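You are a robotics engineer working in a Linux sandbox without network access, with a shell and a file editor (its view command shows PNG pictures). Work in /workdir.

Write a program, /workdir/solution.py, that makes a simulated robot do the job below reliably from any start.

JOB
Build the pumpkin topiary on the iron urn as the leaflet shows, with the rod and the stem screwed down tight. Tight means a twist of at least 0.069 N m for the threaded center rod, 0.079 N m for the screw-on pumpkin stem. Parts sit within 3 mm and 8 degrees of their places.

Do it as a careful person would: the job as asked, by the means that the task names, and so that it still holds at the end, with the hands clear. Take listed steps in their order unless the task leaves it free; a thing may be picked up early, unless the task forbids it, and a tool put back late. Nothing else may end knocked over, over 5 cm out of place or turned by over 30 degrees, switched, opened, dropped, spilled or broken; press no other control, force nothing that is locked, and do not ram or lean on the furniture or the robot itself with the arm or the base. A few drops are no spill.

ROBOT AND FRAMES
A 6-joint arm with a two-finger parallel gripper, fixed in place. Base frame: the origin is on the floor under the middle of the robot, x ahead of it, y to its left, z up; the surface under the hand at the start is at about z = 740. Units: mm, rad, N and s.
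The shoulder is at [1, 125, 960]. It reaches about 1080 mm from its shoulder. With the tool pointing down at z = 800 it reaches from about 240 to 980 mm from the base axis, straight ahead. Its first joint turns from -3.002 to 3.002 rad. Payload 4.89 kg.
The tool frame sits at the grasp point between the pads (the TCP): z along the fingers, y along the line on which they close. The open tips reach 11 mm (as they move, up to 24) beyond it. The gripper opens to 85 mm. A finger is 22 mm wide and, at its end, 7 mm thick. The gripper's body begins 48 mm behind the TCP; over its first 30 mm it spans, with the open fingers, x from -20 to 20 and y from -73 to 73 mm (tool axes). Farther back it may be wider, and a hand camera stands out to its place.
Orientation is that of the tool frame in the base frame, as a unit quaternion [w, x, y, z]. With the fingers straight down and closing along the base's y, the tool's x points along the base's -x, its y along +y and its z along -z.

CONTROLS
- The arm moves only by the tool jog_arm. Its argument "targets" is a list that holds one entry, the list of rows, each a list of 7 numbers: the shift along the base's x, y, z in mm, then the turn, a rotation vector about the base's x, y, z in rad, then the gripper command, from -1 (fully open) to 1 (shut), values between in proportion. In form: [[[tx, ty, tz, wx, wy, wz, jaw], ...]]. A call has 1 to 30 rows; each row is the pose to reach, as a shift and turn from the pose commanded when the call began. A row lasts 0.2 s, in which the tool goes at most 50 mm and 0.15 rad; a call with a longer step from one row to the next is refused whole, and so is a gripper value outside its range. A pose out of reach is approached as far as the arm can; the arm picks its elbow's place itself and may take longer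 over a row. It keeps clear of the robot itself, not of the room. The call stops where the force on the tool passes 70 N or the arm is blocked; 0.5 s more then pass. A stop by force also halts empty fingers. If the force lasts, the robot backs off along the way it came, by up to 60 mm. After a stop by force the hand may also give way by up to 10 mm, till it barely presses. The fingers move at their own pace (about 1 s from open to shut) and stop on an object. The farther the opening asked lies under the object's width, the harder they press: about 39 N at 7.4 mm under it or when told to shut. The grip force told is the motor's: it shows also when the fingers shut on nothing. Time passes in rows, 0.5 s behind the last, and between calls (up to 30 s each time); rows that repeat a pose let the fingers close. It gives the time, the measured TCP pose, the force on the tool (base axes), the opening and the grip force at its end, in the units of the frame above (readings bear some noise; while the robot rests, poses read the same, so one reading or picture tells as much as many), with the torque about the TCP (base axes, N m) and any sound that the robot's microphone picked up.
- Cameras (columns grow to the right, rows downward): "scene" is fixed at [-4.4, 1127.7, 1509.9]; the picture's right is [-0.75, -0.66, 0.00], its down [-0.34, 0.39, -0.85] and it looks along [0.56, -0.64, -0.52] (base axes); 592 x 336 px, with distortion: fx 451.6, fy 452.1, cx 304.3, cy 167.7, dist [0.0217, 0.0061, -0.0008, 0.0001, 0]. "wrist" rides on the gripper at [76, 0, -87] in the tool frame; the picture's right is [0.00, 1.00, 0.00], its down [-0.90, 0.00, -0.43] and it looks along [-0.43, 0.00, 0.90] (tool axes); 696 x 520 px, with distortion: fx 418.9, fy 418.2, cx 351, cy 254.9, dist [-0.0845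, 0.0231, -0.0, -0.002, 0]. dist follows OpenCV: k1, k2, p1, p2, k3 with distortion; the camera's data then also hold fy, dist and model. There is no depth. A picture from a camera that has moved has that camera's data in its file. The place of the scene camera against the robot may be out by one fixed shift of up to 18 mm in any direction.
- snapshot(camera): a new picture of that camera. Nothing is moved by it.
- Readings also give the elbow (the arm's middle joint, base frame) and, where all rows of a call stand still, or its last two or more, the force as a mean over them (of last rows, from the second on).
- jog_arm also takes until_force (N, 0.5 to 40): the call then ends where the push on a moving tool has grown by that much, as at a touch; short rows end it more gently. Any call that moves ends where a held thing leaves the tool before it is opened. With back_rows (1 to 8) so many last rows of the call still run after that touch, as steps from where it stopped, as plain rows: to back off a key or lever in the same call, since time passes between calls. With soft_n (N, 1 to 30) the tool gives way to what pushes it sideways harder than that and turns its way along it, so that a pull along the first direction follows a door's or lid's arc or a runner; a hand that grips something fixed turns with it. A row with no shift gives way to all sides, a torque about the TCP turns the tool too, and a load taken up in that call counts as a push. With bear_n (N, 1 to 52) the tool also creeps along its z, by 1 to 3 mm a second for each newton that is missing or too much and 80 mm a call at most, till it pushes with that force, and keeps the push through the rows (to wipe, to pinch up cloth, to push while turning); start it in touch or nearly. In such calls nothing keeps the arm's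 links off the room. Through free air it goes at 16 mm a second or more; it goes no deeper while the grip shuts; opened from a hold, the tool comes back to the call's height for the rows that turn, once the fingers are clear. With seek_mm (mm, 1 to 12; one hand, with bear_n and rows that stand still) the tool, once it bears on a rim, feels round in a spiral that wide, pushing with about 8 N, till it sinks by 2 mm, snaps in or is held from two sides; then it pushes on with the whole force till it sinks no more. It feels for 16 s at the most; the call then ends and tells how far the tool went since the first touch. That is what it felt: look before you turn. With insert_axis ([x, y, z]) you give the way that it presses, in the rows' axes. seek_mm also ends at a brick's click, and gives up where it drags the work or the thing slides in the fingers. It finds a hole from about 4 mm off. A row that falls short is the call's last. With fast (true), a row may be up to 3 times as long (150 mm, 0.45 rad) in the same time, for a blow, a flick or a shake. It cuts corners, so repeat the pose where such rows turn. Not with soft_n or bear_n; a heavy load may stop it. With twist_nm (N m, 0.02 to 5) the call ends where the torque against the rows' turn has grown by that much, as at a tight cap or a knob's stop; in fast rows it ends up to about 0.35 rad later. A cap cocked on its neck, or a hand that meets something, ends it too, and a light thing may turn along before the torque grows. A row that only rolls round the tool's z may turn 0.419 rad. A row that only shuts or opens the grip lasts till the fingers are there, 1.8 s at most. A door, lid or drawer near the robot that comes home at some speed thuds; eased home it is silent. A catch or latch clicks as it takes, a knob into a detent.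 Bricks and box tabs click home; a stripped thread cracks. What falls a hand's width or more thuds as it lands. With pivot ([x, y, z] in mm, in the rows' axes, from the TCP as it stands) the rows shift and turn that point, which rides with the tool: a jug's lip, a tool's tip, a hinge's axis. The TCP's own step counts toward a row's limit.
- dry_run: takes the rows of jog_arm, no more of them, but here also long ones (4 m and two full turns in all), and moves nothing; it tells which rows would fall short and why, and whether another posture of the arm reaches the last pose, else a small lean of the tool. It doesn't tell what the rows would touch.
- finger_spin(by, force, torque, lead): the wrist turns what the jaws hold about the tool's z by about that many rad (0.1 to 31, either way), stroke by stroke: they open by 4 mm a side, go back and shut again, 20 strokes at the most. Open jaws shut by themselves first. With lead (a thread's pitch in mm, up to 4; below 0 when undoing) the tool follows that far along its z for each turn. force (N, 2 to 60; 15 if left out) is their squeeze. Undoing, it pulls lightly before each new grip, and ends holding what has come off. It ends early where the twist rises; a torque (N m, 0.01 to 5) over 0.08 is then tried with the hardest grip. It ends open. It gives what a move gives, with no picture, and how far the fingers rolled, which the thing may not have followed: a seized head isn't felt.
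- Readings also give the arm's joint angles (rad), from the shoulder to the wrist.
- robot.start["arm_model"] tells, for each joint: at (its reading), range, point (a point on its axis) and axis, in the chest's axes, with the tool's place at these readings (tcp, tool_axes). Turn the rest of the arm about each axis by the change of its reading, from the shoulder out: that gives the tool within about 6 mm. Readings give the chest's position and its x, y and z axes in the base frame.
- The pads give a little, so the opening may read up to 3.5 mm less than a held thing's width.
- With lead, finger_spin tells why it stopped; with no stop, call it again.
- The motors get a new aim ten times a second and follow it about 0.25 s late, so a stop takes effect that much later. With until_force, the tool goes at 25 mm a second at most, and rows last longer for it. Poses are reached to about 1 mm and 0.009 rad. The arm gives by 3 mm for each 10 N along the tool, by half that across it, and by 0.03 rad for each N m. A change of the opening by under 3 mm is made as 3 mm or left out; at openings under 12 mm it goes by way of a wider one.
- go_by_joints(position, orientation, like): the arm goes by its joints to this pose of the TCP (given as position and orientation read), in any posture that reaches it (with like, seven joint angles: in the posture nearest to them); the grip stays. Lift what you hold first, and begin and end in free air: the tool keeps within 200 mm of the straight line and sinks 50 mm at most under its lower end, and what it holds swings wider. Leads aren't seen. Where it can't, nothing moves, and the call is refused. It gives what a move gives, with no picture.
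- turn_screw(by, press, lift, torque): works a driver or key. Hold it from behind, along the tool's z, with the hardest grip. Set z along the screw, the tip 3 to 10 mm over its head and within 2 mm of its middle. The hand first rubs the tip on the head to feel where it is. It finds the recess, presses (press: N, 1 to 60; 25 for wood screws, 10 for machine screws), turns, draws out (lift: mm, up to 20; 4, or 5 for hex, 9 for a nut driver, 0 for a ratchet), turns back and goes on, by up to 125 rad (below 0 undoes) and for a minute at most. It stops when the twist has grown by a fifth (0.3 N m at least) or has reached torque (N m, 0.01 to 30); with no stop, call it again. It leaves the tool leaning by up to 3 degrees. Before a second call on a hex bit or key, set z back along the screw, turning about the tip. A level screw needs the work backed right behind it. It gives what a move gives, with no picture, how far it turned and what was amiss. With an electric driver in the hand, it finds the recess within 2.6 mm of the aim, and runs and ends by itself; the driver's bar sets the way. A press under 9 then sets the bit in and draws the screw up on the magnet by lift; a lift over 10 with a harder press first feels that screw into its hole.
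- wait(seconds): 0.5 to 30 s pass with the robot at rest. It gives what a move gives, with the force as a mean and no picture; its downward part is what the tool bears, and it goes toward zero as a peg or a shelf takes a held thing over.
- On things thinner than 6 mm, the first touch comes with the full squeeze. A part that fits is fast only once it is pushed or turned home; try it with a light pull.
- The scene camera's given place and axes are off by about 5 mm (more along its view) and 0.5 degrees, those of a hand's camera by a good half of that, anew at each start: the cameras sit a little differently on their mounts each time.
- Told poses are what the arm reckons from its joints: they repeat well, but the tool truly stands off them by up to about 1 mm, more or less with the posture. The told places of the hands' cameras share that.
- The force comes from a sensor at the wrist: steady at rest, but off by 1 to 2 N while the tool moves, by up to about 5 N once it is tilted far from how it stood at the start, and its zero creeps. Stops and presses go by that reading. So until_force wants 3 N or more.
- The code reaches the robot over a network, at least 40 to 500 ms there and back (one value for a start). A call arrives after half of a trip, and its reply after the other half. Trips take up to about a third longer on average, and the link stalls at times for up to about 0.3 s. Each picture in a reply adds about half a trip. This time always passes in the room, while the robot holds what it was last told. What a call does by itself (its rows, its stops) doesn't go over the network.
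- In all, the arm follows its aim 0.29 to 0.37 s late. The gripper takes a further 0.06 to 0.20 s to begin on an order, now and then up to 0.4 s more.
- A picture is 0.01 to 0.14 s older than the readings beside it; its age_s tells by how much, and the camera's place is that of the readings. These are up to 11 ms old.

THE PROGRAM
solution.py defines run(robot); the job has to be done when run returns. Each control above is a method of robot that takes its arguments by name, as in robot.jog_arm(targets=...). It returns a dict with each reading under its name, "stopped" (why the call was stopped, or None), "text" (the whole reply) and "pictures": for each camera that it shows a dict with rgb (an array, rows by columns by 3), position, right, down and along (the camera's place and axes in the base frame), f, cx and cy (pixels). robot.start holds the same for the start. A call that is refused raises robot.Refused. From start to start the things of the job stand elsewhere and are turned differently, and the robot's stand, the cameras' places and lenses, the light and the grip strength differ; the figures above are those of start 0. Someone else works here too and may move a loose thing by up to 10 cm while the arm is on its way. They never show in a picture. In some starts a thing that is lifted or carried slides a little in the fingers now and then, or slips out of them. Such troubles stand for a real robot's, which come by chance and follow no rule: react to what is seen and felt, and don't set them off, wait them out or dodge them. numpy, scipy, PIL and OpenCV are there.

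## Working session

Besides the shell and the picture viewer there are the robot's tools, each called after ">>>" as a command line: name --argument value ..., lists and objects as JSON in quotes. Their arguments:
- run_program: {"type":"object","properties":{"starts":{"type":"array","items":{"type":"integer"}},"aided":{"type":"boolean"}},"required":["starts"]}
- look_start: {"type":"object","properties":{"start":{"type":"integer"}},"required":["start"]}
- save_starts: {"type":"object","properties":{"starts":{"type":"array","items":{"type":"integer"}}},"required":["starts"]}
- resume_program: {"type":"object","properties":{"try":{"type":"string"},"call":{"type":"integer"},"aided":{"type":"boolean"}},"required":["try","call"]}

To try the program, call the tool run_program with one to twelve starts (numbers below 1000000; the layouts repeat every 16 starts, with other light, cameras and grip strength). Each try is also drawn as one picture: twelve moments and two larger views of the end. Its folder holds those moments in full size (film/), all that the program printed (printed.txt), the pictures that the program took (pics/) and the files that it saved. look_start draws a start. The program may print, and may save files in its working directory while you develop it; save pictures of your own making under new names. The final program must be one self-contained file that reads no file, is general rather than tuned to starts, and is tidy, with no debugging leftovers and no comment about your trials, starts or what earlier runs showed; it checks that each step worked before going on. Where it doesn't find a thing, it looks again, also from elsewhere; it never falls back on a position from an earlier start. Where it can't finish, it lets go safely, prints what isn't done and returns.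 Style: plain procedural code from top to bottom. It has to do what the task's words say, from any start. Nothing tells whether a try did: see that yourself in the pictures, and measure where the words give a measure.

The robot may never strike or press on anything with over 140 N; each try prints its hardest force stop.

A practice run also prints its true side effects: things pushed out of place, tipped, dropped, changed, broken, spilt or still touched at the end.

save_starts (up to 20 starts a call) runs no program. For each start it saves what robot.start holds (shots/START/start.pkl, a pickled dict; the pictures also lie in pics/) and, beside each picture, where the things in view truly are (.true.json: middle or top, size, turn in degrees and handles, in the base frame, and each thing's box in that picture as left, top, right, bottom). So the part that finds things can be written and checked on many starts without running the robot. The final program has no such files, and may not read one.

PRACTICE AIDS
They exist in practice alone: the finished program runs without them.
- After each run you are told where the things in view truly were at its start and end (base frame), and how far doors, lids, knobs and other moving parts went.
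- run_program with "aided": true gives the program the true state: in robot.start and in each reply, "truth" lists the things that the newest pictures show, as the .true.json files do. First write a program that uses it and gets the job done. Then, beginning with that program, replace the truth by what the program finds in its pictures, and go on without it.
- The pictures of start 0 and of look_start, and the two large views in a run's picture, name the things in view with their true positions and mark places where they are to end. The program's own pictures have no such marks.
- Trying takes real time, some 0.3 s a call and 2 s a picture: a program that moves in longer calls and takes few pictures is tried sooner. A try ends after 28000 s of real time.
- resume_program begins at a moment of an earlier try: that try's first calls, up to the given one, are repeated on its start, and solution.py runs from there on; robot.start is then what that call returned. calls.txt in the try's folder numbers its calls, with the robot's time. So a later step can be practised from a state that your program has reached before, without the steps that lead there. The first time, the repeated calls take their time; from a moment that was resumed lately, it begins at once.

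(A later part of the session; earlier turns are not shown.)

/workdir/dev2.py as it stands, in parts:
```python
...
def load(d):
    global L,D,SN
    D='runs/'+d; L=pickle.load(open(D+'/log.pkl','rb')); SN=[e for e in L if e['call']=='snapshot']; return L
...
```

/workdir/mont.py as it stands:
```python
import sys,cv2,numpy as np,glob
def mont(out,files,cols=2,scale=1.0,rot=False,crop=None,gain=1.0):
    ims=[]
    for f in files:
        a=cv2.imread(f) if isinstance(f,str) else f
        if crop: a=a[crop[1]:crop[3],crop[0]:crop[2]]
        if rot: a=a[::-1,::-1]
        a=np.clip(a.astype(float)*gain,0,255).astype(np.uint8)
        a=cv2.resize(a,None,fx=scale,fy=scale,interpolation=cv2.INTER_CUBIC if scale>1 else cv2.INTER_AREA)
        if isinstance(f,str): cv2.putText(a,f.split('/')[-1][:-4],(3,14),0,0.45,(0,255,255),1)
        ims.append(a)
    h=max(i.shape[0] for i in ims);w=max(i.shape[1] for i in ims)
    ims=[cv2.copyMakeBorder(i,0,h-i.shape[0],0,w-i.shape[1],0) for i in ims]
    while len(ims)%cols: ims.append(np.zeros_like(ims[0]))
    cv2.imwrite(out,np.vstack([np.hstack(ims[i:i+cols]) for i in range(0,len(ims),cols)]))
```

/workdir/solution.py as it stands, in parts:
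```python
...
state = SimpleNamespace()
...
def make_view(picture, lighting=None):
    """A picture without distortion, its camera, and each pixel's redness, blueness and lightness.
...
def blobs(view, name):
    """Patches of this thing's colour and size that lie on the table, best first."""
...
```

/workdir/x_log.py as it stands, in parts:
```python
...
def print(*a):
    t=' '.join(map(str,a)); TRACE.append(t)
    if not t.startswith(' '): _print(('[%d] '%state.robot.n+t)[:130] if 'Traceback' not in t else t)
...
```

>>> run_program --starts '[2000,2001,2002,2003,2004,2005,2006,2007,2008,2009,2010,2011]'

```text
start 2000: the program ran to its end; ended at 802 s after 362 calls; force stops 0; side effects: none; picture: runs/057_start2000/film.png
truly, at the start (base frame, mm): cast iron urn middle [655.0, 389.0, 780.0], turned 179.0 degrees; large orange stacking pumpkin middle [715.0, 553.0, 762.0], turned -163.0 degrees; green leaf collar middle [711.0, 74.0, 744.0], turned -53.0 degrees; medium white stacking pumpkin middle [854.0, 77.0, 759.0], turned 33.0 degrees; red leaf collar middle [816.0, 498.0, 744.0], turned -83.0 degrees; small blue stacking pumpkin middle [687.0, 664.0, 756.0], turned -15.0 degrees; threaded center rod middle [739.0, 191.0, 815.0], turned -96.0 degrees; screw-on pumpkin stem middle [563.0, 254.0, 750.0], turned -100.0 degrees
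truly, at the end (base frame, mm): cast iron urn middle [710.0, 421.0, 780.0], turned 180.0 degrees; large orange stacking pumpkin middle [711.0, 421.0, 834.0], turned 177.0 degrees; green leaf collar middle [711.0, 421.0, 860.0], turned -73.0 degrees; medium white stacking pumpkin middle [711.0, 421.0, 884.0], turned 62.0 degrees; red leaf collar middle [711.0, 421.0, 907.0], turned -63.0 degrees; small blue stacking pumpkin middle [710.0, 421.0, 928.0], turned -36.0 degrees; screw-on pumpkin stem middle [710.0, 421.0, 960.0], turned -112.0 degrees; topiary leaflet middle [1021.0, 464.0, 873.0], turned -75.0 degrees; rod holder middle [739.0, 191.0, 757.0], turned -96.0 degrees

start 2001: the program ran to its end; ended at 742 s after 326 calls; force stops 0; side effects: none; picture: runs/057_start2001/film.png
truly, at the start (base frame, mm): cast iron urn middle [624.0, 531.0, 780.0], turned 105.0 degrees; large orange stacking pumpkin middle [817.0, 699.0, 762.0], turned -25.0 degrees; green leaf collar middle [774.0, 480.0, 744.0], turned 58.0 degrees; medium white stacking pumpkin middle [809.0, 269.0, 759.0], turned -163.0 degrees; red leaf collar middle [565.0, 308.0, 744.0], turned -50.0 degrees; small blue stacking pumpkin middle [759.0, 578.0, 756.0], turned -75.0 degrees; threaded center rod middle [720.0, 287.0, 815.0], turned -71.0 degrees; screw-on pumpkin stem middle [648.0, 437.0, 750.0], turned -147.0 degrees; rod holder middle [720.0, 287.0, 757.0], turned -71.0 degrees
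truly, at the end (base frame, mm): cast iron urn middle [557.0, 527.0, 780.0], turned 99.0 degrees; large orange stacking pumpkin middle [557.0, 527.0, 834.0], turned 39.0 degrees; green leaf collar middle [557.0, 527.0, 860.0], turned 103.0 degrees; medium white stacking pumpkin middle [556.0, 527.0, 884.0], turned -138.0 degrees; red leaf collar middle [556.0, 528.0, 907.0], turned 0.0 degrees; small blue stacking pumpkin middle [557.0, 528.0, 928.0], turned -25.0 degrees; screw-on pumpkin stem middle [557.0, 527.0, 960.0], turned 138.0 degrees

start 2002: the program ran to its end; ended at 735 s after 326 calls; force stops 0; side effects: none; picture: runs/057_start2002/film.png
truly, at the start (base frame, mm): cast iron urn middle [719.0, -323.0, 780.0], turned 177.0 degrees; large orange stacking pumpkin middle [922.0, -162.0, 762.0], turned 139.0 degrees; green leaf collar middle [494.0, -523.0, 744.0], turned 52.0 degrees; medium white stacking pumpkin middle [668.0, -624.0, 759.0], turned 42.0 degrees; red leaf collar middle [575.0, -260.0, 744.0], turned -127.0 degrees; small blue stacking pumpkin middle [658.0, -185.0, 756.0], turned -99.0 degrees; threaded center rod middle [673.0, -466.0, 815.0], turned -136.0 degrees; screw-on pumpkin stem middle [509.0, -400.0, 750.0], turned 0.0 degrees
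truly, at the end (base frame, mm): cast iron urn middle [719.0, -323.0, 780.0], turned 176.0 degrees; large orange stacking pumpkin middle [719.0, -322.0, 834.0], turned 124.0 degrees; green leaf collar middle [719.0, -322.0, 860.0], turned 102.0 degrees; medium white stacking pumpkin middle [719.0, -322.0, 884.0], turned 27.0 degrees; red leaf collar middle [719.0, -322.0, 907.0], turned -103.0 degrees; small blue stacking pumpkin middle [718.0, -323.0, 928.0], turned -91.0 degrees; screw-on pumpkin stem middle [719.0, -323.0, 960.0], turned -169.0 degrees; rod holder middle [673.0, -466.0, 757.0], turned -136.0 degrees; topiary leaflet middle [975.0, -451.0, 873.0], turned -130.0 degrees

start 2003: the program ran to its end; ended at 716 s after 298 calls; force stops 0; side effects: none; picture: runs/057_start2003/film.png
truly, at the start (base frame, mm): cast iron urn middle [511.0, 432.0, 780.0], turned -122.0 degrees; large orange stacking pumpkin middle [622.0, 570.0, 762.0], turned -142.0 degrees; green leaf collar middle [637.0, 172.0, 744.0], turned 16.0 degrees; medium white stacking pumpkin middle [548.0, 270.0, 759.0], turned -80.0 degrees; red leaf collar middle [833.0, 620.0, 744.0], turned 35.0 degrees; small blue stacking pumpkin middle [673.0, 387.0, 756.0], turned -108.0 degrees; threaded center rod middle [689.0, 266.0, 815.0], turned -97.0 degrees; screw-on pumpkin stem middle [531.0, 165.0, 750.0], turned -61.0 degrees; rod holder middle [689.0, 266.0, 757.0], turned -97.0 degrees
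truly, at the end (base frame, mm): cast iron urn middle [510.0, 432.0, 780.0], turned -122.0 degrees; large orange stacking pumpkin middle [511.0, 431.0, 834.0], turned -111.0 degrees; green leaf collar middle [511.0, 431.0, 860.0], turned 25.0 degrees; medium white stacking pumpkin middle [511.0, 431.0, 884.0], turned -85.0 degrees; red leaf collar middle [510.0, 431.0, 907.0], turned 174.0 degrees; small blue stacking pumpkin middle [510.0, 432.0, 928.0], turned -139.0 degrees; screw-on pumpkin stem middle [510.0, 432.0, 960.0], turned -73.0 degrees

start 2004: the program ran to its end; ended at 738 s after 298 calls; force stops 0; side effects: none; picture: runs/057_start2004/film.png
truly, at the start (base frame, mm): cast iron urn middle [524.0, 262.0, 780.0], turned -111.0 degrees; large orange stacking pumpkin middle [633.0, 563.0, 762.0], turned 40.0 degrees; green leaf collar middle [674.0, -2.0, 744.0], turned 133.0 degrees; medium white stacking pumpkin middle [757.0, 286.0, 759.0], turned -68.0 degrees; red leaf collar middle [675.0, 316.0, 744.0], turned 108.0 degrees; small blue stacking pumpkin middle [611.0, 464.0, 756.0], turned -52.0 degrees; threaded center rod middle [752.0, 132.0, 815.0], turned -110.0 degrees; screw-on pumpkin stem middle [605.0, 111.0, 750.0], turned 89.0 degrees; rod holder middle [752.0, 132.0, 757.0], turned -110.0 degrees
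truly, at the end (base frame, mm): cast iron urn middle [524.0, 262.0, 780.0], turned -111.0 degrees; large orange stacking pumpkin middle [525.0, 263.0, 834.0], turned 15.0 degrees; green leaf collar middle [524.0, 263.0, 860.0], turned 177.0 degrees; medium white stacking pumpkin middle [525.0, 263.0, 884.0], turned -123.0 degrees; red leaf collar middle [525.0, 263.0, 907.0], turned 67.0 degrees; small blue stacking pumpkin middle [525.0, 262.0, 928.0], turned 3.0 degrees; screw-on pumpkin stem middle [524.0, 262.0, 960.0], turned -95.0 degrees

start 2005: the program ran to its end; ended at 696 s after 301 calls; force stops 0; side effects: none; picture: runs/057_start2005/film.png
truly, at the start (base frame, mm): cast iron urn middle [823.0, 343.0, 780.0], turned 171.0 degrees; large orange stacking pumpkin middle [714.0, 529.0, 762.0], turned -99.0 degrees; green leaf collar middle [701.0, 362.0, 744.0], turned -170.0 degrees; medium white stacking pumpkin middle [711.0, 65.0, 759.0], turned -41.0 degrees; red leaf collar middle [638.0, 199.0, 744.0], turned -96.0 degrees; small blue stacking pumpkin middle [728.0, 270.0, 756.0], turned -98.0 degrees; threaded center rod middle [868.0, 174.0, 815.0], turned -91.0 degrees; screw-on pumpkin stem middle [942.0, 240.0, 750.0], turned -77.0 degrees
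truly, at the end (base frame, mm): cast iron urn middle [823.0, 343.0, 780.0], turned 170.0 degrees; large orange stacking pumpkin middle [823.0, 343.0, 834.0], turned -114.0 degrees; green leaf collar middle [822.0, 343.0, 860.0], turned -155.0 degrees; medium white stacking pumpkin middle [823.0, 344.0, 884.0], turned 29.0 degrees; red leaf collar middle [823.0, 343.0, 907.0], turned -37.0 degrees; small blue stacking pumpkin middle [823.0, 343.0, 928.0], turned -93.0 degrees; screw-on pumpkin stem middle [823.0, 343.0, 960.0], turned -153.0 degrees; topiary leaflet middle [1085.0, 335.0, 873.0], turned -91.0 degrees; rod holder middle [868.0, 174.0, 757.0], turned -91.0 degrees

start 2006: the program ran to its end; ended at 870 s after 354 calls; force stops 0; side effects: none; picture: runs/057_start2006/film.png
truly, at the start (base frame, mm): cast iron urn middle [731.0, 350.0, 780.0], turned -70.0 degrees; large orange stacking pumpkin middle [838.0, 493.0, 762.0], turned -175.0 degrees; green leaf collar middle [802.0, -8.0, 744.0], turned 21.0 degrees; medium white stacking pumpkin middle [617.0, 219.0, 759.0], turned 131.0 degrees; red leaf collar middle [743.0, 499.0, 744.0], turned -34.0 degrees; small blue stacking pumpkin middle [653.0, 472.0, 756.0], turned 163.0 degrees; threaded center rod middle [713.0, 92.0, 815.0], turned -111.0 degrees; screw-on pumpkin stem middle [853.0, 320.0, 750.0], turned 21.0 degrees
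truly, at the end (base frame, mm): cast iron urn middle [731.0, 350.0, 780.0], turned -70.0 degrees; large orange stacking pumpkin middle [731.0, 351.0, 834.0], turned -164.0 degrees; green leaf collar middle [731.0, 351.0, 860.0], turned 55.0 degrees; medium white stacking pumpkin middle [731.0, 350.0, 884.0], turned 170.0 degrees; red leaf collar middle [731.0, 351.0, 907.0], turned -70.0 degrees; small blue stacking pumpkin middle [731.0, 351.0, 928.0], turned 151.0 degrees; screw-on pumpkin stem middle [731.0, 350.0, 960.0], turned -126.0 degrees; topiary leaflet middle [995.0, 268.0, 873.0], turned -90.0 degrees

start 2007: the program ran to its end; ended at 839 s after 350 calls; force stops 0; side effects: none; picture: runs/057_start2007/film.png
truly, at the start (base frame, mm): cast iron urn middle [647.0, 196.0, 780.0], turned -159.0 degrees; large orange stacking pumpkin middle [811.0, 337.0, 762.0], turned -76.0 degrees; green leaf collar middle [640.0, 379.0, 744.0], turned 10.0 degrees; medium white stacking pumpkin middle [819.0, 573.0, 759.0], turned -123.0 degrees; red leaf collar middle [866.0, 433.0, 744.0], turned -138.0 degrees; small blue stacking pumpkin middle [710.0, 596.0, 756.0], turned 115.0 degrees; threaded center rod middle [803.0, 190.0, 815.0], turned -83.0 degrees; screw-on pumpkin stem middle [897.0, 349.0, 750.0], turned 22.0 degrees; rod holder middle [803.0, 190.0, 757.0], turned -83.0 degrees
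truly, at the end (base frame, mm): cast iron urn middle [647.0, 197.0, 780.0], turned -159.0 degrees; large orange stacking pumpkin middle [648.0, 197.0, 834.0], turned -132.0 degrees; green leaf collar middle [647.0, 197.0, 860.0], turned -31.0 degrees; medium white stacking pumpkin middle [648.0, 197.0, 884.0], turned 102.0 degrees; red leaf collar middle [647.0, 197.0, 907.0], turned -53.0 degrees; small blue stacking pumpkin middle [647.0, 196.0, 928.0], turned -153.0 degrees; screw-on pumpkin stem middle [647.0, 197.0, 960.0], turned 128.0 degrees; rod holder middle [803.0, 190.0, 757.0], turned -83.0 degrees
setback: stopped on the way (stopped in row 16: the held thing left the tool; the commanded pose is now the measured one)

start 2008: the program ran to its end; ended at 754 s after 328 calls; force stops 0; side effects: none; picture: runs/057_start2008/film.png
truly, at the start (base frame, mm): cast iron urn middle [541.0, 303.0, 780.0], turned -65.0 degrees; large orange stacking pumpkin middle [857.0, 665.0, 762.0], turned 163.0 degrees; green leaf collar middle [491.0, 181.0, 744.0], turned 110.0 degrees; medium white stacking pumpkin middle [706.0, 130.0, 759.0], turned -18.0 degrees; red leaf collar middle [748.0, 607.0, 744.0], turned 128.0 degrees; small blue stacking pumpkin middle [566.0, 428.0, 756.0], turned 65.0 degrees; threaded center rod middle [800.0, 388.0, 815.0], turned -101.0 degrees; screw-on pumpkin stem middle [800.0, 238.0, 750.0], turned 94.0 degrees
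truly, at the end (base frame, mm): cast iron urn middle [541.0, 303.0, 780.0], turned -66.0 degrees; large orange stacking pumpkin middle [541.0, 304.0, 834.0], turned -67.0 degrees; green leaf collar middle [541.0, 302.0, 860.0], turned 91.0 degrees; medium white stacking pumpkin middle [541.0, 303.0, 884.0], turned 11.0 degrees; red leaf collar middle [541.0, 303.0, 907.0], turned -122.0 degrees; small blue stacking pumpkin middle [541.0, 303.0, 928.0], turned 93.0 degrees; screw-on pumpkin stem middle [541.0, 303.0, 960.0], turned -80.0 degrees

start 2009: the program ran to its end; ended at 962 s after 380 calls; force stops 0; side effects: none; picture: runs/057_start2009/film.png
truly, at the start (base frame, mm): cast iron urn middle [755.0, 549.0, 780.0], turned 85.0 degrees; large orange stacking pumpkin middle [866.0, 630.0, 762.0], turned 122.0 degrees; green leaf collar middle [734.0, 342.0, 744.0], turned -99.0 degrees; medium white stacking pumpkin middle [906.0, 399.0, 759.0], turned -149.0 degrees; red leaf collar middle [615.0, 614.0, 744.0], turned -62.0 degrees; small blue stacking pumpkin middle [561.0, 469.0, 756.0], turned 22.0 degrees; threaded center rod middle [869.0, 283.0, 815.0], turned -65.0 degrees; screw-on pumpkin stem middle [618.0, 348.0, 750.0], turned -154.0 degrees
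truly, at the end (base frame, mm): cast iron urn middle [755.0, 549.0, 780.0], turned 84.0 degrees; large orange stacking pumpkin middle [755.0, 549.0, 834.0], turned 127.0 degrees; green leaf collar middle [754.0, 549.0, 860.0], turned -119.0 degrees; medium white stacking pumpkin middle [754.0, 549.0, 884.0], turned -123.0 degrees; red leaf collar middle [755.0, 549.0, 907.0], turned -97.0 degrees; small blue stacking pumpkin middle [754.0, 549.0, 928.0], turned 11.0 degrees; screw-on pumpkin stem middle [755.0, 549.0, 960.0], turned 125.0 degrees; rod holder middle [869.0, 283.0, 757.0], turned -65.0 degrees; topiary leaflet middle [1069.0, 387.0, 873.0], turned -90.0 degrees

start 2010: the program ran to its end; ended at 737 s after 309 calls; force stops 0; side effects: none; picture: runs/057_start2010/film.png
truly, at the start (base frame, mm): cast iron urn middle [717.0, 517.0, 780.0], turned -103.0 degrees; large orange stacking pumpkin middle [744.0, 649.0, 762.0], turned 81.0 degrees; green leaf collar middle [524.0, 296.0, 744.0], turned -51.0 degrees; medium white stacking pumpkin middle [713.0, 71.0, 759.0], turned -20.0 degrees; red leaf collar middle [582.0, 409.0, 744.0], turned 109.0 degrees; small blue stacking pumpkin middle [818.0, 359.0, 756.0], turned 42.0 degrees; threaded center rod middle [701.0, 247.0, 815.0], turned -122.0 degrees; screw-on pumpkin stem middle [495.0, 197.0, 750.0], turned 108.0 degrees; rod holder middle [701.0, 247.0, 757.0], turned -122.0 degrees
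truly, at the end (base frame, mm): cast iron urn middle [717.0, 518.0, 780.0], turned -107.0 degrees; large orange stacking pumpkin middle [717.0, 518.0, 834.0], turned 80.0 degrees; green leaf collar middle [716.0, 518.0, 860.0], turned 24.0 degrees; medium white stacking pumpkin middle [716.0, 518.0, 884.0], turned 57.0 degrees; red leaf collar middle [716.0, 517.0, 907.0], turned 160.0 degrees; small blue stacking pumpkin middle [717.0, 517.0, 928.0], turned 70.0 degrees; screw-on pumpkin stem middle [717.0, 518.0, 960.0], turned -113.0 degrees; topiary leaflet middle [973.0, 388.0, 873.0], turned -91.0 degrees; rod holder middle [701.0, 247.0, 757.0], turned -122.0 degrees

start 2011: the program ran to its end; ended at 721 s after 313 calls; force stops 0; side effects: none; picture: runs/057_start2011/film.png
truly, at the start (base frame, mm): cast iron urn middle [728.0, 362.0, 780.0], turned -124.0 degrees; large orange stacking pumpkin middle [627.0, 582.0, 762.0], turned -127.0 degrees; green leaf collar middle [701.0, -80.0, 744.0], turned -138.0 degrees; medium white stacking pumpkin middle [688.0, 209.0, 759.0], turned 29.0 degrees; red leaf collar middle [676.0, 490.0, 744.0], turned 6.0 degrees; small blue stacking pumpkin middle [845.0, 432.0, 756.0], turned -120.0 degrees; threaded center rod middle [803.0, 156.0, 815.0], turned -123.0 degrees; screw-on pumpkin stem middle [868.0, 264.0, 750.0], turned 146.0 degrees
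truly, at the end (base frame, mm): cast iron urn middle [728.0, 363.0, 780.0], turned -124.0 degrees; large orange stacking pumpkin middle [727.0, 363.0, 834.0], turned -147.0 degrees; green leaf collar middle [727.0, 362.0, 860.0], turned -78.0 degrees; medium white stacking pumpkin middle [727.0, 363.0, 884.0], turned 34.0 degrees; red leaf collar middle [727.0, 363.0, 907.0], turned -14.0 degrees; small blue stacking pumpkin middle [727.0, 363.0, 928.0], turned -95.0 degrees; screw-on pumpkin stem middle [728.0, 363.0, 960.0], turned 152.0 degrees; rod holder middle [803.0, 156.0, 757.0], turned -123.0 degrees
```

```bash
cd /workdir && md5sum solution.py runs/057_start2000/solution.py && ls runs/057_start2000 && head -12 runs/057_start2000/calls.txt | cut -c1-200 && for s in 2000 2001 2007; do echo "== $s"; cat runs/057_start$s/printed.txt | cut -c1-160; done; cat > t_urn_moved.py <<'E'
exec(open('dev2.py').read())
# where the urn stands in each hand picture of an unaided try, and how low the hand had been until then
for d in sys.argv[1:]:
    out=[]; lighting=None; state.handled=set()
    for f in sorted(glob.glob('runs/%s/pics/*wrist.json'%d))[1:22]:
        p=json.load(open(f)); p['rgb']=np.array(Image.open(f[:-4]+'png').convert('RGB'))
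        v=make_view(p,lighting); lighting=v.lighting; B=blobs(v,'urn'); B=[b for b in B if b.size>0.8]
        out.append('%s:%s'%(f.split('/')[-1][:3],B[0].point[:2].round().astype(int).tolist() if B else None))
    print(d,' '.join(out))
E
python3 t_urn_moved.py 057_start2000 057_start2001
```

```text
af98d7d61a117bcd684972affba55f87  solution.py
af98d7d61a117bcd684972affba55f87  runs/057_start2000/solution.py
calls.txt
film
film.png
pics
printed.txt
solution.py
1 0.1 s snapshot
2 6.7 s jog_arm
3 10.5 s jog_arm
4 10.6 s snapshot
5 16.2 s jog_arm
6 16.4 s snapshot
7 19.5 s jog_arm
8 19.6 s snapshot
9 24.3 s jog_arm
10 26.7 s jog_arm
11 26.8 s snapshot
12 30.9 s jog_arm
== 2000
== 2001
== 2007
setback: stopped on the way (stopped in row 16: the held thing left the tool; the commanded pose is now the measured one)
057_start2000 005:[659, 390] 008:[657, 389] 010:None 014:[655, 395] 018:[653, 387] 020:[652, 386] 024:[661, 387] 026:[708, 422] 032:[711, 426] 036:[709, 419] 038:[707, 418] 042:[716, 419] 044:[710, 423] 047:[711, 420] 051:None 059:[712, 420] 061:[710, 419] 077:[714, 422] 163:None 169:[708, 423] 171:None
057_start2001 005:[618, 525] 008:[622, 531] 010:[625, 529] 016:[625, 536] 020:[620, 532] 022:[618, 532] 026:[626, 528] 028:[551, 525] 032:[558, 531] 036:[553, 527] 038:[552, 525] 042:[560, 523] 044:[552, 525] 047:[554, 529] 051:None 054:None 062:[552, 524] 065:[552, 524] 080:[562, 526] 160:None 168:[557, 531]
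```

View /workdir/runs/057_start2001/film.png

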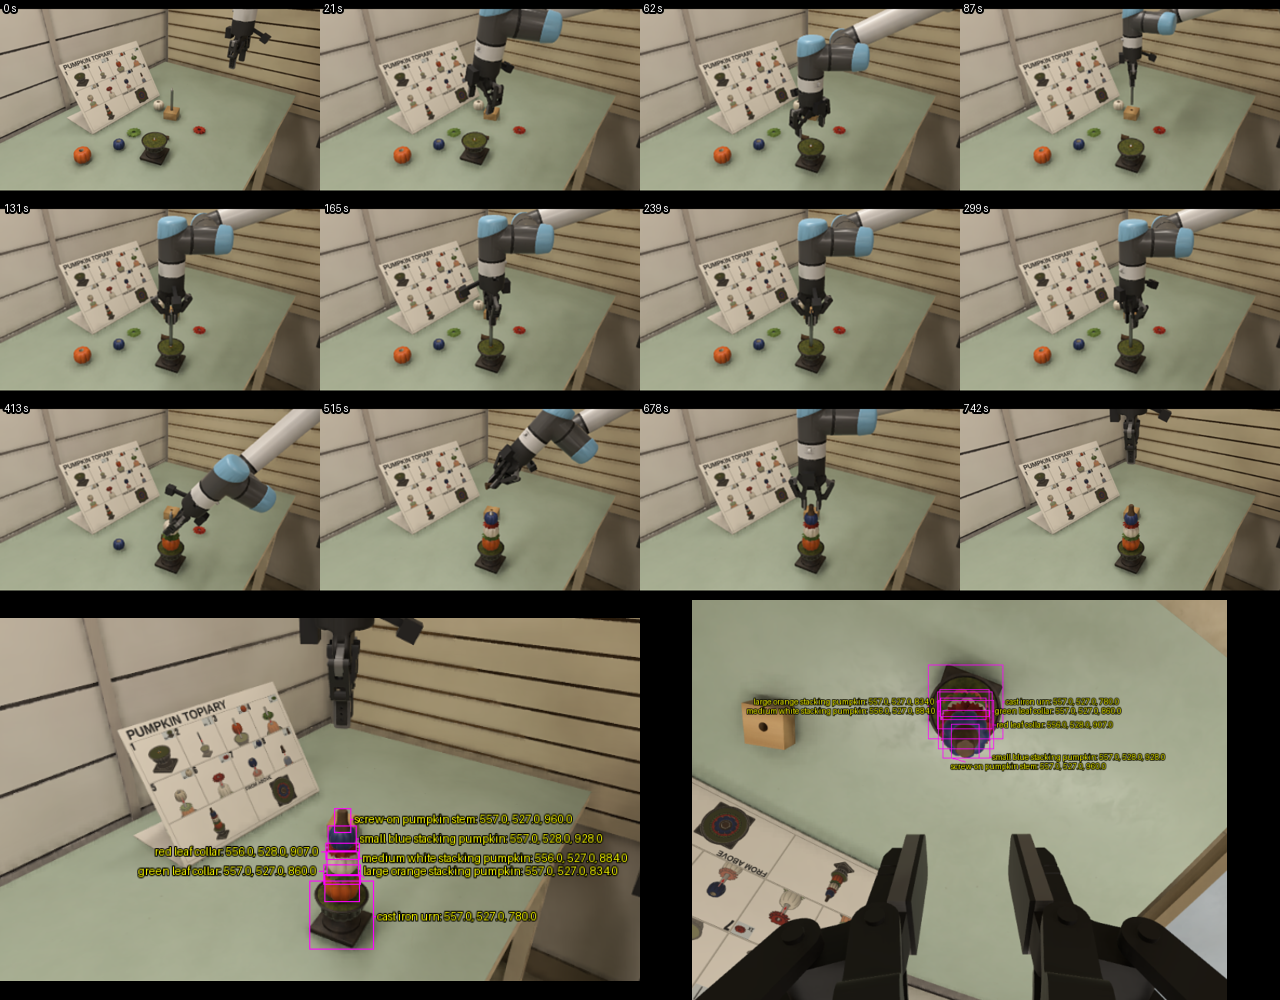

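>>> run_program --starts '[2012,2013,2014,2015,2016,2017,2018,2019,2020,2021,2022,2023]'

```text
start 2012: the program ran to its end; ended at 766 s after 328 calls; force stops 0; side effects: none; picture: runs/058_start2012/film.png
truly, at the start (base frame, mm): cast iron urn middle [404.0, -724.0, 780.0], turned -73.0 degrees; large orange stacking pumpkin middle [697.0, -721.0, 762.0], turned 175.0 degrees; green leaf collar middle [294.0, -498.0, 744.0], turned 95.0 degrees; medium white stacking pumpkin middle [85.0, -828.0, 759.0], turned -103.0 degrees; red leaf collar middle [502.0, -601.0, 744.0], turned -44.0 degrees; small blue stacking pumpkin middle [531.0, -813.0, 756.0], turned 150.0 degrees; threaded center rod middle [214.0, -758.0, 815.0], turned -151.0 degrees; screw-on pumpkin stem middle [387.0, -606.0, 750.0], turned 165.0 degrees
truly, at the end (base frame, mm): cast iron urn middle [404.0, -724.0, 780.0], turned -73.0 degrees; large orange stacking pumpkin middle [405.0, -725.0, 834.0], turned 156.0 degrees; green leaf collar middle [405.0, -724.0, 860.0], turned 145.0 degrees; medium white stacking pumpkin middle [405.0, -724.0, 884.0], turned -83.0 degrees; red leaf collar middle [405.0, -724.0, 907.0], turned -45.0 degrees; small blue stacking pumpkin middle [405.0, -724.0, 928.0], turned 115.0 degrees; screw-on pumpkin stem middle [404.0, -724.0, 960.0], turned 51.0 degrees; rod holder middle [214.0, -758.0, 757.0], turned -151.0 degrees; topiary leaflet middle [527.0, -1003.0, 873.0], turned -175.0 degrees

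start 2013: the program ran to its end; ended at 807 s after 301 calls; force stops 0; side effects: none; picture: runs/058_start2013/film.png
truly, at the start (base frame, mm): cast iron urn middle [680.0, 434.0, 780.0], turned 90.0 degrees; large orange stacking pumpkin middle [653.0, 560.0, 762.0], turned -147.0 degrees; green leaf collar middle [576.0, 311.0, 744.0], turned -55.0 degrees; medium white stacking pumpkin middle [774.0, 367.0, 759.0], turned -109.0 degrees; red leaf collar middle [839.0, 597.0, 744.0], turned -9.0 degrees; small blue stacking pumpkin middle [779.0, 481.0, 756.0], turned 149.0 degrees; threaded center rod middle [752.0, 234.0, 815.0], turned -121.0 degrees; screw-on pumpkin stem middle [697.0, 108.0, 750.0], turned 85.0 degrees; rod holder middle [752.0, 234.0, 757.0], turned -121.0 degrees
truly, at the end (base frame, mm): cast iron urn middle [678.0, 436.0, 780.0], turned 88.0 degrees; large orange stacking pumpkin middle [678.0, 436.0, 834.0], turned -162.0 degrees; green leaf collar middle [678.0, 436.0, 860.0], turned -15.0 degrees; medium white stacking pumpkin middle [678.0, 436.0, 884.0], turned -95.0 degrees; red leaf collar middle [678.0, 436.0, 907.0], turned 36.0 degrees; small blue stacking pumpkin middle [678.0, 435.0, 928.0], turned 153.0 degrees; screw-on pumpkin stem middle [678.0, 436.0, 960.0], turned 165.0 degrees; rod holder middle [752.0, 234.0, 757.0], turned -121.0 degrees; topiary leaflet middle [997.0, 455.0, 873.0], turned -92.0 degrees

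start 2014: the program ran to its end; ended at 776 s after 303 calls; force stops 0; side effects: none; picture: runs/058_start2014/film.png
truly, at the start (base frame, mm): cast iron urn middle [660.0, 498.0, 780.0], turned 26.0 degrees; large orange stacking pumpkin middle [634.0, 627.0, 762.0], turned -145.0 degrees; green leaf collar middle [583.0, 271.0, 744.0], turned 88.0 degrees; medium white stacking pumpkin middle [663.0, 381.0, 759.0], turned 46.0 degrees; red leaf collar middle [787.0, 576.0, 744.0], turned 80.0 degrees; small blue stacking pumpkin middle [681.0, 306.0, 756.0], turned -172.0 degrees; threaded center rod middle [786.0, 274.0, 815.0], turned -123.0 degrees; screw-on pumpkin stem middle [579.0, 360.0, 750.0], turned -124.0 degrees
truly, at the end (base frame, mm): cast iron urn middle [660.0, 498.0, 780.0], turned 26.0 degrees; large orange stacking pumpkin middle [660.0, 498.0, 834.0], turned -150.0 degrees; green leaf collar middle [661.0, 498.0, 860.0], turned 145.0 degrees; medium white stacking pumpkin middle [661.0, 498.0, 884.0], turned 30.0 degrees; red leaf collar middle [661.0, 497.0, 907.0], turned 104.0 degrees; small blue stacking pumpkin middle [660.0, 498.0, 928.0], turned -141.0 degrees; screw-on pumpkin stem middle [660.0, 498.0, 960.0], turned 133.0 degrees

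start 2015: the program ran to its end; ended at 707 s after 302 calls; force stops 0; side effects: none; picture: runs/058_start2015/film.png
truly, at the start (base frame, mm): cast iron urn middle [760.0, 383.0, 780.0], turned 101.0 degrees; large orange stacking pumpkin middle [670.0, 661.0, 762.0], turned 110.0 degrees; green leaf collar middle [786.0, 131.0, 744.0], turned 143.0 degrees; medium white stacking pumpkin middle [650.0, 288.0, 759.0], turned -19.0 degrees; red leaf collar middle [548.0, 459.0, 744.0], turned 128.0 degrees; small blue stacking pumpkin middle [735.0, 524.0, 756.0], turned 100.0 degrees; threaded center rod middle [761.0, 250.0, 815.0], turned -121.0 degrees; screw-on pumpkin stem middle [653.0, 214.0, 750.0], turned -93.0 degrees; rod holder middle [761.0, 250.0, 757.0], turned -121.0 degrees
truly, at the end (base frame, mm): cast iron urn middle [760.0, 383.0, 780.0], turned 101.0 degrees; large orange stacking pumpkin middle [760.0, 383.0, 834.0], turned 90.0 degrees; green leaf collar middle [760.0, 383.0, 860.0], turned 153.0 degrees; medium white stacking pumpkin middle [760.0, 384.0, 884.0], turned 15.0 degrees; red leaf collar middle [760.0, 384.0, 907.0], turned 138.0 degrees; small blue stacking pumpkin middle [760.0, 384.0, 928.0], turned 78.0 degrees; screw-on pumpkin stem middle [760.0, 383.0, 960.0], turned -107.0 degrees; topiary leaflet middle [981.0, 386.0, 873.0], turned -88.0 degrees; rod holder middle [761.0, 250.0, 757.0], turned -121.0 degrees

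start 2016: the program ran to its end; ended at 855 s after 360 calls; force stops 0; side effects: none; picture: runs/058_start2016/film.png
truly, at the start (base frame, mm): cast iron urn middle [655.0, 389.0, 780.0], turned 179.0 degrees; large orange stacking pumpkin middle [715.0, 553.0, 762.0], turned -163.0 degrees; green leaf collar middle [711.0, 74.0, 744.0], turned -53.0 degrees; medium white stacking pumpkin middle [854.0, 77.0, 759.0], turned 33.0 degrees; red leaf collar middle [816.0, 498.0, 744.0], turned -83.0 degrees; small blue stacking pumpkin middle [687.0, 664.0, 756.0], turned -15.0 degrees; threaded center rod middle [739.0, 191.0, 815.0], turned -96.0 degrees; screw-on pumpkin stem middle [563.0, 254.0, 750.0], turned -100.0 degrees; rod holder middle [739.0, 191.0, 757.0], turned -96.0 degrees
truly, at the end (base frame, mm): cast iron urn middle [656.0, 389.0, 780.0], turned 179.0 degrees; large orange stacking pumpkin middle [656.0, 389.0, 834.0], turned -143.0 degrees; green leaf collar middle [656.0, 388.0, 860.0], turned -47.0 degrees; medium white stacking pumpkin middle [656.0, 388.0, 884.0], turned 45.0 degrees; red leaf collar middle [655.0, 389.0, 907.0], turned -145.0 degrees; small blue stacking pumpkin middle [657.0, 388.0, 928.0], turned 13.0 degrees; screw-on pumpkin stem middle [656.0, 389.0, 960.0], turned -96.0 degrees; rod holder middle [739.0, 191.0, 757.0], turned -96.0 degrees
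setback: the red collar is not between the pads

start 2017: the program ran to its end; ended at 785 s after 297 calls; force stops 0; side effects: none; picture: runs/058_start2017/film.png
truly, at the start (base frame, mm): cast iron urn middle [624.0, 531.0, 780.0], turned 105.0 degrees; large orange stacking pumpkin middle [817.0, 699.0, 762.0], turned -25.0 degrees; green leaf collar middle [774.0, 480.0, 744.0], turned 58.0 degrees; medium white stacking pumpkin middle [809.0, 269.0, 759.0], turned -163.0 degrees; red leaf collar middle [565.0, 308.0, 744.0], turned -50.0 degrees; small blue stacking pumpkin middle [759.0, 578.0, 756.0], turned -75.0 degrees; threaded center rod middle [720.0, 287.0, 815.0], turned -71.0 degrees; screw-on pumpkin stem middle [648.0, 437.0, 750.0], turned -147.0 degrees; rod holder middle [720.0, 287.0, 757.0], turned -71.0 degrees
truly, at the end (base frame, mm): cast iron urn middle [624.0, 531.0, 780.0], turned 105.0 degrees; large orange stacking pumpkin middle [624.0, 531.0, 834.0], turned 29.0 degrees; green leaf collar middle [624.0, 531.0, 860.0], turned 83.0 degrees; medium white stacking pumpkin middle [624.0, 531.0, 884.0], turned -143.0 degrees; red leaf collar middle [624.0, 531.0, 907.0], turned 10.0 degrees; small blue stacking pumpkin middle [625.0, 531.0, 928.0], turned -40.0 degrees; screw-on pumpkin stem middle [624.0, 531.0, 960.0], turned 132.0 degrees

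start 2018: the program ran to its end; ended at 814 s after 311 calls; force stops 0; side effects: none; picture: runs/058_start2018/film.png
truly, at the start (base frame, mm): cast iron urn middle [719.0, -323.0, 780.0], turned 177.0 degrees; large orange stacking pumpkin middle [922.0, -162.0, 762.0], turned 139.0 degrees; green leaf collar middle [494.0, -522.0, 744.0], turned 52.0 degrees; medium white stacking pumpkin middle [668.0, -624.0, 759.0], turned 42.0 degrees; red leaf collar middle [575.0, -260.0, 744.0], turned -127.0 degrees; small blue stacking pumpkin middle [658.0, -185.0, 756.0], turned -99.0 degrees; threaded center rod middle [673.0, -466.0, 815.0], turned -136.0 degrees; screw-on pumpkin stem middle [509.0, -400.0, 750.0], turned 0.0 degrees
truly, at the end (base frame, mm): cast iron urn middle [719.0, -322.0, 780.0], turned 177.0 degrees; large orange stacking pumpkin middle [720.0, -322.0, 834.0], turned 124.0 degrees; green leaf collar middle [720.0, -322.0, 860.0], turned 102.0 degrees; medium white stacking pumpkin middle [720.0, -323.0, 884.0], turned 32.0 degrees; red leaf collar middle [720.0, -322.0, 907.0], turned -167.0 degrees; small blue stacking pumpkin middle [720.0, -322.0, 928.0], turned -130.0 degrees; screw-on pumpkin stem middle [719.0, -322.0, 960.0], turned -165.0 degrees; rod holder middle [673.0, -466.0, 757.0], turned -136.0 degrees; topiary leaflet middle [976.0, -451.0, 873.0], turned -130.0 degrees

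start 2019: the program ran to its end; ended at 732 s after 317 calls; force stops 0; side effects: none; picture: runs/058_start2019/film.png
truly, at the start (base frame, mm): cast iron urn middle [511.0, 432.0, 780.0], turned -122.0 degrees; large orange stacking pumpkin middle [622.0, 570.0, 762.0], turned -142.0 degrees; green leaf collar middle [637.0, 172.0, 744.0], turned 16.0 degrees; medium white stacking pumpkin middle [548.0, 270.0, 759.0], turned -80.0 degrees; red leaf collar middle [833.0, 620.0, 744.0], turned 35.0 degrees; small blue stacking pumpkin middle [673.0, 387.0, 756.0], turned -108.0 degrees; threaded center rod middle [689.0, 266.0, 815.0], turned -97.0 degrees; screw-on pumpkin stem middle [531.0, 165.0, 750.0], turned -61.0 degrees
truly, at the end (base frame, mm): cast iron urn middle [510.0, 432.0, 780.0], turned -121.0 degrees; large orange stacking pumpkin middle [510.0, 432.0, 834.0], turned -113.0 degrees; green leaf collar middle [511.0, 432.0, 860.0], turned 25.0 degrees; medium white stacking pumpkin middle [510.0, 432.0, 884.0], turned -84.0 degrees; red leaf collar middle [511.0, 432.0, 907.0], turned 174.0 degrees; small blue stacking pumpkin middle [510.0, 432.0, 928.0], turned -137.0 degrees; screw-on pumpkin stem middle [510.0, 432.0, 960.0], turned -88.0 degrees

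start 2020: the program ran to its end; ended at 771 s after 315 calls; force stops 0; side effects: none; picture: runs/058_start2020/film.png
truly, at the start (base frame, mm): cast iron urn middle [524.0, 262.0, 780.0], turned -111.0 degrees; large orange stacking pumpkin middle [633.0, 563.0, 762.0], turned 40.0 degrees; green leaf collar middle [674.0, -2.0, 744.0], turned 133.0 degrees; medium white stacking pumpkin middle [757.0, 286.0, 759.0], turned -68.0 degrees; red leaf collar middle [675.0, 316.0, 744.0], turned 108.0 degrees; small blue stacking pumpkin middle [611.0, 464.0, 756.0], turned -52.0 degrees; threaded center rod middle [752.0, 132.0, 815.0], turned -110.0 degrees; screw-on pumpkin stem middle [605.0, 111.0, 750.0], turned 89.0 degrees
truly, at the end (base frame, mm): cast iron urn middle [524.0, 263.0, 780.0], turned -112.0 degrees; large orange stacking pumpkin middle [523.0, 263.0, 834.0], turned -40.0 degrees; green leaf collar middle [524.0, 263.0, 860.0], turned 123.0 degrees; medium white stacking pumpkin middle [524.0, 263.0, 884.0], turned -124.0 degrees; red leaf collar middle [524.0, 262.0, 907.0], turned 59.0 degrees; small blue stacking pumpkin middle [524.0, 263.0, 928.0], turned 32.0 degrees; screw-on pumpkin stem middle [524.0, 263.0, 960.0], turned -103.0 degrees

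start 2021: the program ran to its end; ended at 801 s after 316 calls; force stops 0; side effects: none; picture: runs/058_start2021/film.png
truly, at the start (base frame, mm): cast iron urn middle [823.0, 343.0, 780.0], turned 171.0 degrees; large orange stacking pumpkin middle [714.0, 529.0, 762.0], turned -99.0 degrees; green leaf collar middle [701.0, 362.0, 744.0], turned -170.0 degrees; medium white stacking pumpkin middle [711.0, 65.0, 759.0], turned -41.0 degrees; red leaf collar middle [638.0, 199.0, 744.0], turned -96.0 degrees; small blue stacking pumpkin middle [728.0, 270.0, 756.0], turned -98.0 degrees; threaded center rod middle [868.0, 174.0, 815.0], turned -91.0 degrees; screw-on pumpkin stem middle [942.0, 240.0, 750.0], turned -77.0 degrees
truly, at the end (base frame, mm): cast iron urn middle [824.0, 345.0, 780.0], turned 167.0 degrees; large orange stacking pumpkin middle [823.0, 345.0, 834.0], turned -117.0 degrees; green leaf collar middle [824.0, 346.0, 860.0], turned -148.0 degrees; medium white stacking pumpkin middle [824.0, 345.0, 884.0], turned 27.0 degrees; red leaf collar middle [824.0, 346.0, 907.0], turned -27.0 degrees; small blue stacking pumpkin middle [824.0, 346.0, 928.0], turned -68.0 degrees; screw-on pumpkin stem middle [824.0, 345.0, 960.0], turned -155.0 degrees; topiary leaflet middle [1085.0, 335.0, 873.0], turned -91.0 degrees; rod holder middle [868.0, 174.0, 757.0], turned -91.0 degrees

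start 2022: the program ran to its end; ended at 860 s after 353 calls; force stops 0; side effects: none; picture: runs/058_start2022/film.png
truly, at the start (base frame, mm): cast iron urn middle [731.0, 350.0, 780.0], turned -70.0 degrees; large orange stacking pumpkin middle [838.0, 493.0, 762.0], turned -175.0 degrees; green leaf collar middle [802.0, -8.0, 744.0], turned 21.0 degrees; medium white stacking pumpkin middle [617.0, 219.0, 759.0], turned 131.0 degrees; red leaf collar middle [743.0, 499.0, 744.0], turned -34.0 degrees; small blue stacking pumpkin middle [653.0, 472.0, 756.0], turned 163.0 degrees; threaded center rod middle [713.0, 92.0, 815.0], turned -111.0 degrees; screw-on pumpkin stem middle [853.0, 320.0, 750.0], turned 21.0 degrees; rod holder middle [713.0, 92.0, 757.0], turned -111.0 degrees
truly, at the end (base frame, mm): cast iron urn middle [729.0, 352.0, 780.0], turned -72.0 degrees; large orange stacking pumpkin middle [729.0, 352.0, 834.0], turned -165.0 degrees; green leaf collar middle [729.0, 352.0, 860.0], turned 45.0 degrees; medium white stacking pumpkin middle [728.0, 352.0, 884.0], turned 96.0 degrees; red leaf collar middle [728.0, 352.0, 907.0], turned -65.0 degrees; small blue stacking pumpkin middle [728.0, 352.0, 928.0], turned 142.0 degrees; screw-on pumpkin stem middle [729.0, 352.0, 960.0], turned -63.0 degrees; topiary leaflet middle [995.0, 268.0, 873.0], turned -90.0 degrees

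start 2023: the program ran to its end; ended at 728 s after 309 calls; force stops 0; side effects: none; picture: runs/058_start2023/film.png
truly, at the start (base frame, mm): cast iron urn middle [647.0, 196.0, 780.0], turned -159.0 degrees; large orange stacking pumpkin middle [811.0, 337.0, 762.0], turned -76.0 degrees; green leaf collar middle [640.0, 379.0, 744.0], turned 10.0 degrees; medium white stacking pumpkin middle [819.0, 573.0, 759.0], turned -123.0 degrees; red leaf collar middle [866.0, 433.0, 744.0], turned -138.0 degrees; small blue stacking pumpkin middle [710.0, 596.0, 756.0], turned 115.0 degrees; threaded center rod middle [803.0, 190.0, 815.0], turned -83.0 degrees; screw-on pumpkin stem middle [897.0, 349.0, 750.0], turned 22.0 degrees
truly, at the end (base frame, mm): cast iron urn middle [646.0, 197.0, 780.0], turned -160.0 degrees; large orange stacking pumpkin middle [647.0, 198.0, 834.0], turned -136.0 degrees; green leaf collar middle [647.0, 198.0, 860.0], turned -36.0 degrees; medium white stacking pumpkin middle [647.0, 197.0, 884.0], turned 107.0 degrees; red leaf collar middle [647.0, 197.0, 907.0], turned -48.0 degrees; small blue stacking pumpkin middle [647.0, 198.0, 928.0], turned -171.0 degrees; screw-on pumpkin stem middle [646.0, 197.0, 960.0], turned 63.0 degrees; rod holder middle [803.0, 190.0, 757.0], turned -83.0 degrees
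```

```bash
cd /workdir && md5sum solution.py && cat > t_sb.py <<'E'
import glob,sys
from mont import mont
fs=[]
for d in ['057_start2007','058_start2016']:
    P=sorted(glob.glob('runs/%s/pics/*.png'%d)); calls=[l.split() for l in open('runs/%s/calls.txt'%d)]
    w=[int(c[0]) for c in calls if c[-1]=='wait']; print(d,'wait calls',w,[c[1] for c in calls if c[-1]=='wait'])
    snaps=[int(c[0]) for c in calls if c[-1]=='snapshot']; P=P[-len(snaps):]
    i=max(k for k,n in enumerate(snaps) if n<w[0]); fs+=P[i-1:i+3]; print([p.split('/')[-1] for p in P[i-1:i+3]])
mont('sb.png',fs,4,0.62)
E
python3 t_sb.py
```

```text
af98d7d61a117bcd684972affba55f87  solution.py
057_start2007 wait calls [231] ['541.8']
['263_wrist.png', '267_wrist.png', '277_scene.png', '279_wrist.png']
058_start2016 wait calls [215] ['492.6']
['247_wrist.png', '252_wrist.png', '261_wrist.png', '267_wrist.png']
```

View /workdir/sb.png

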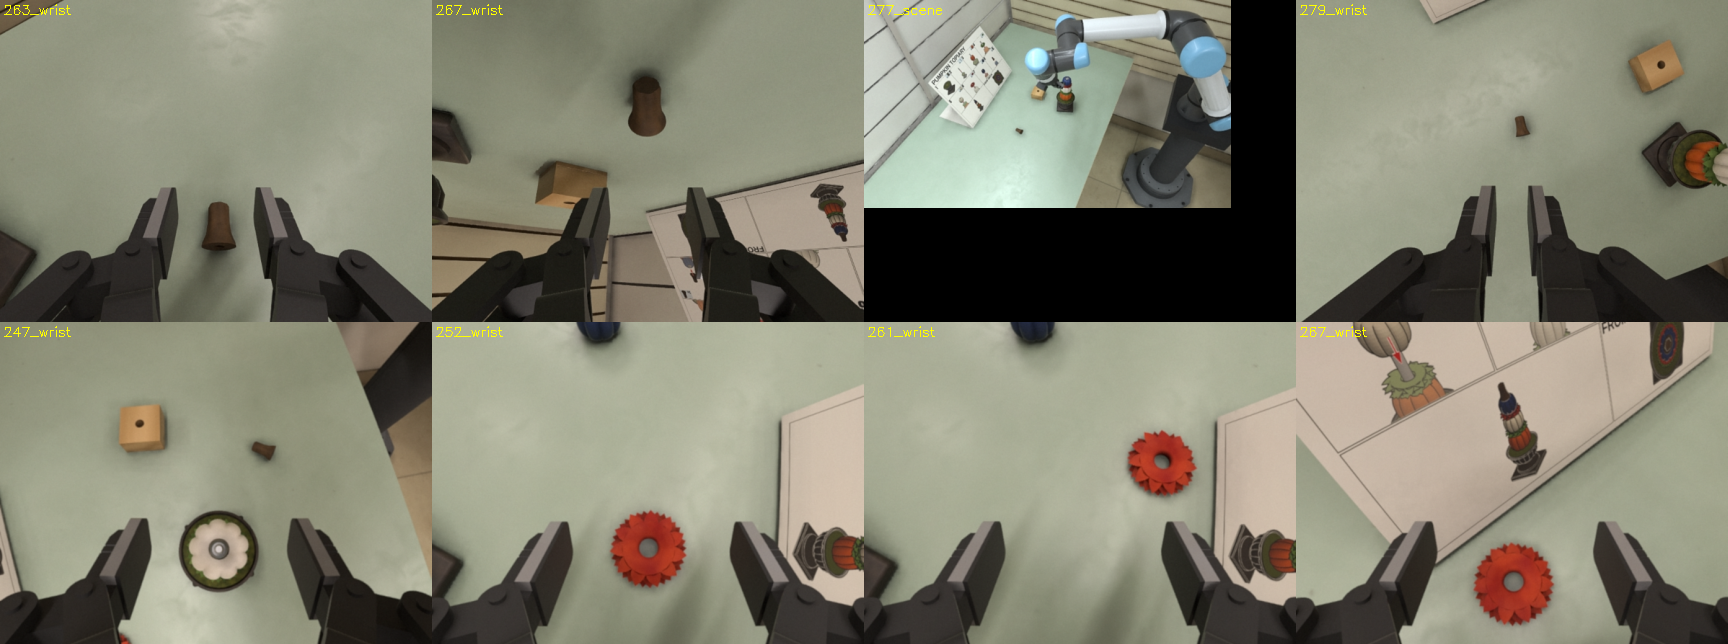

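```bash
cd /workdir && md5sum solution.py && wc -l solution.py && python3 -c "import ast;ast.parse(open('solution.py').read());print('ok')" && grep -n "open(\|truth\|pickle" solution.py | head
```

```text
af98d7d61a117bcd684972affba55f87  solution.py
1892 solution.py
ok
```

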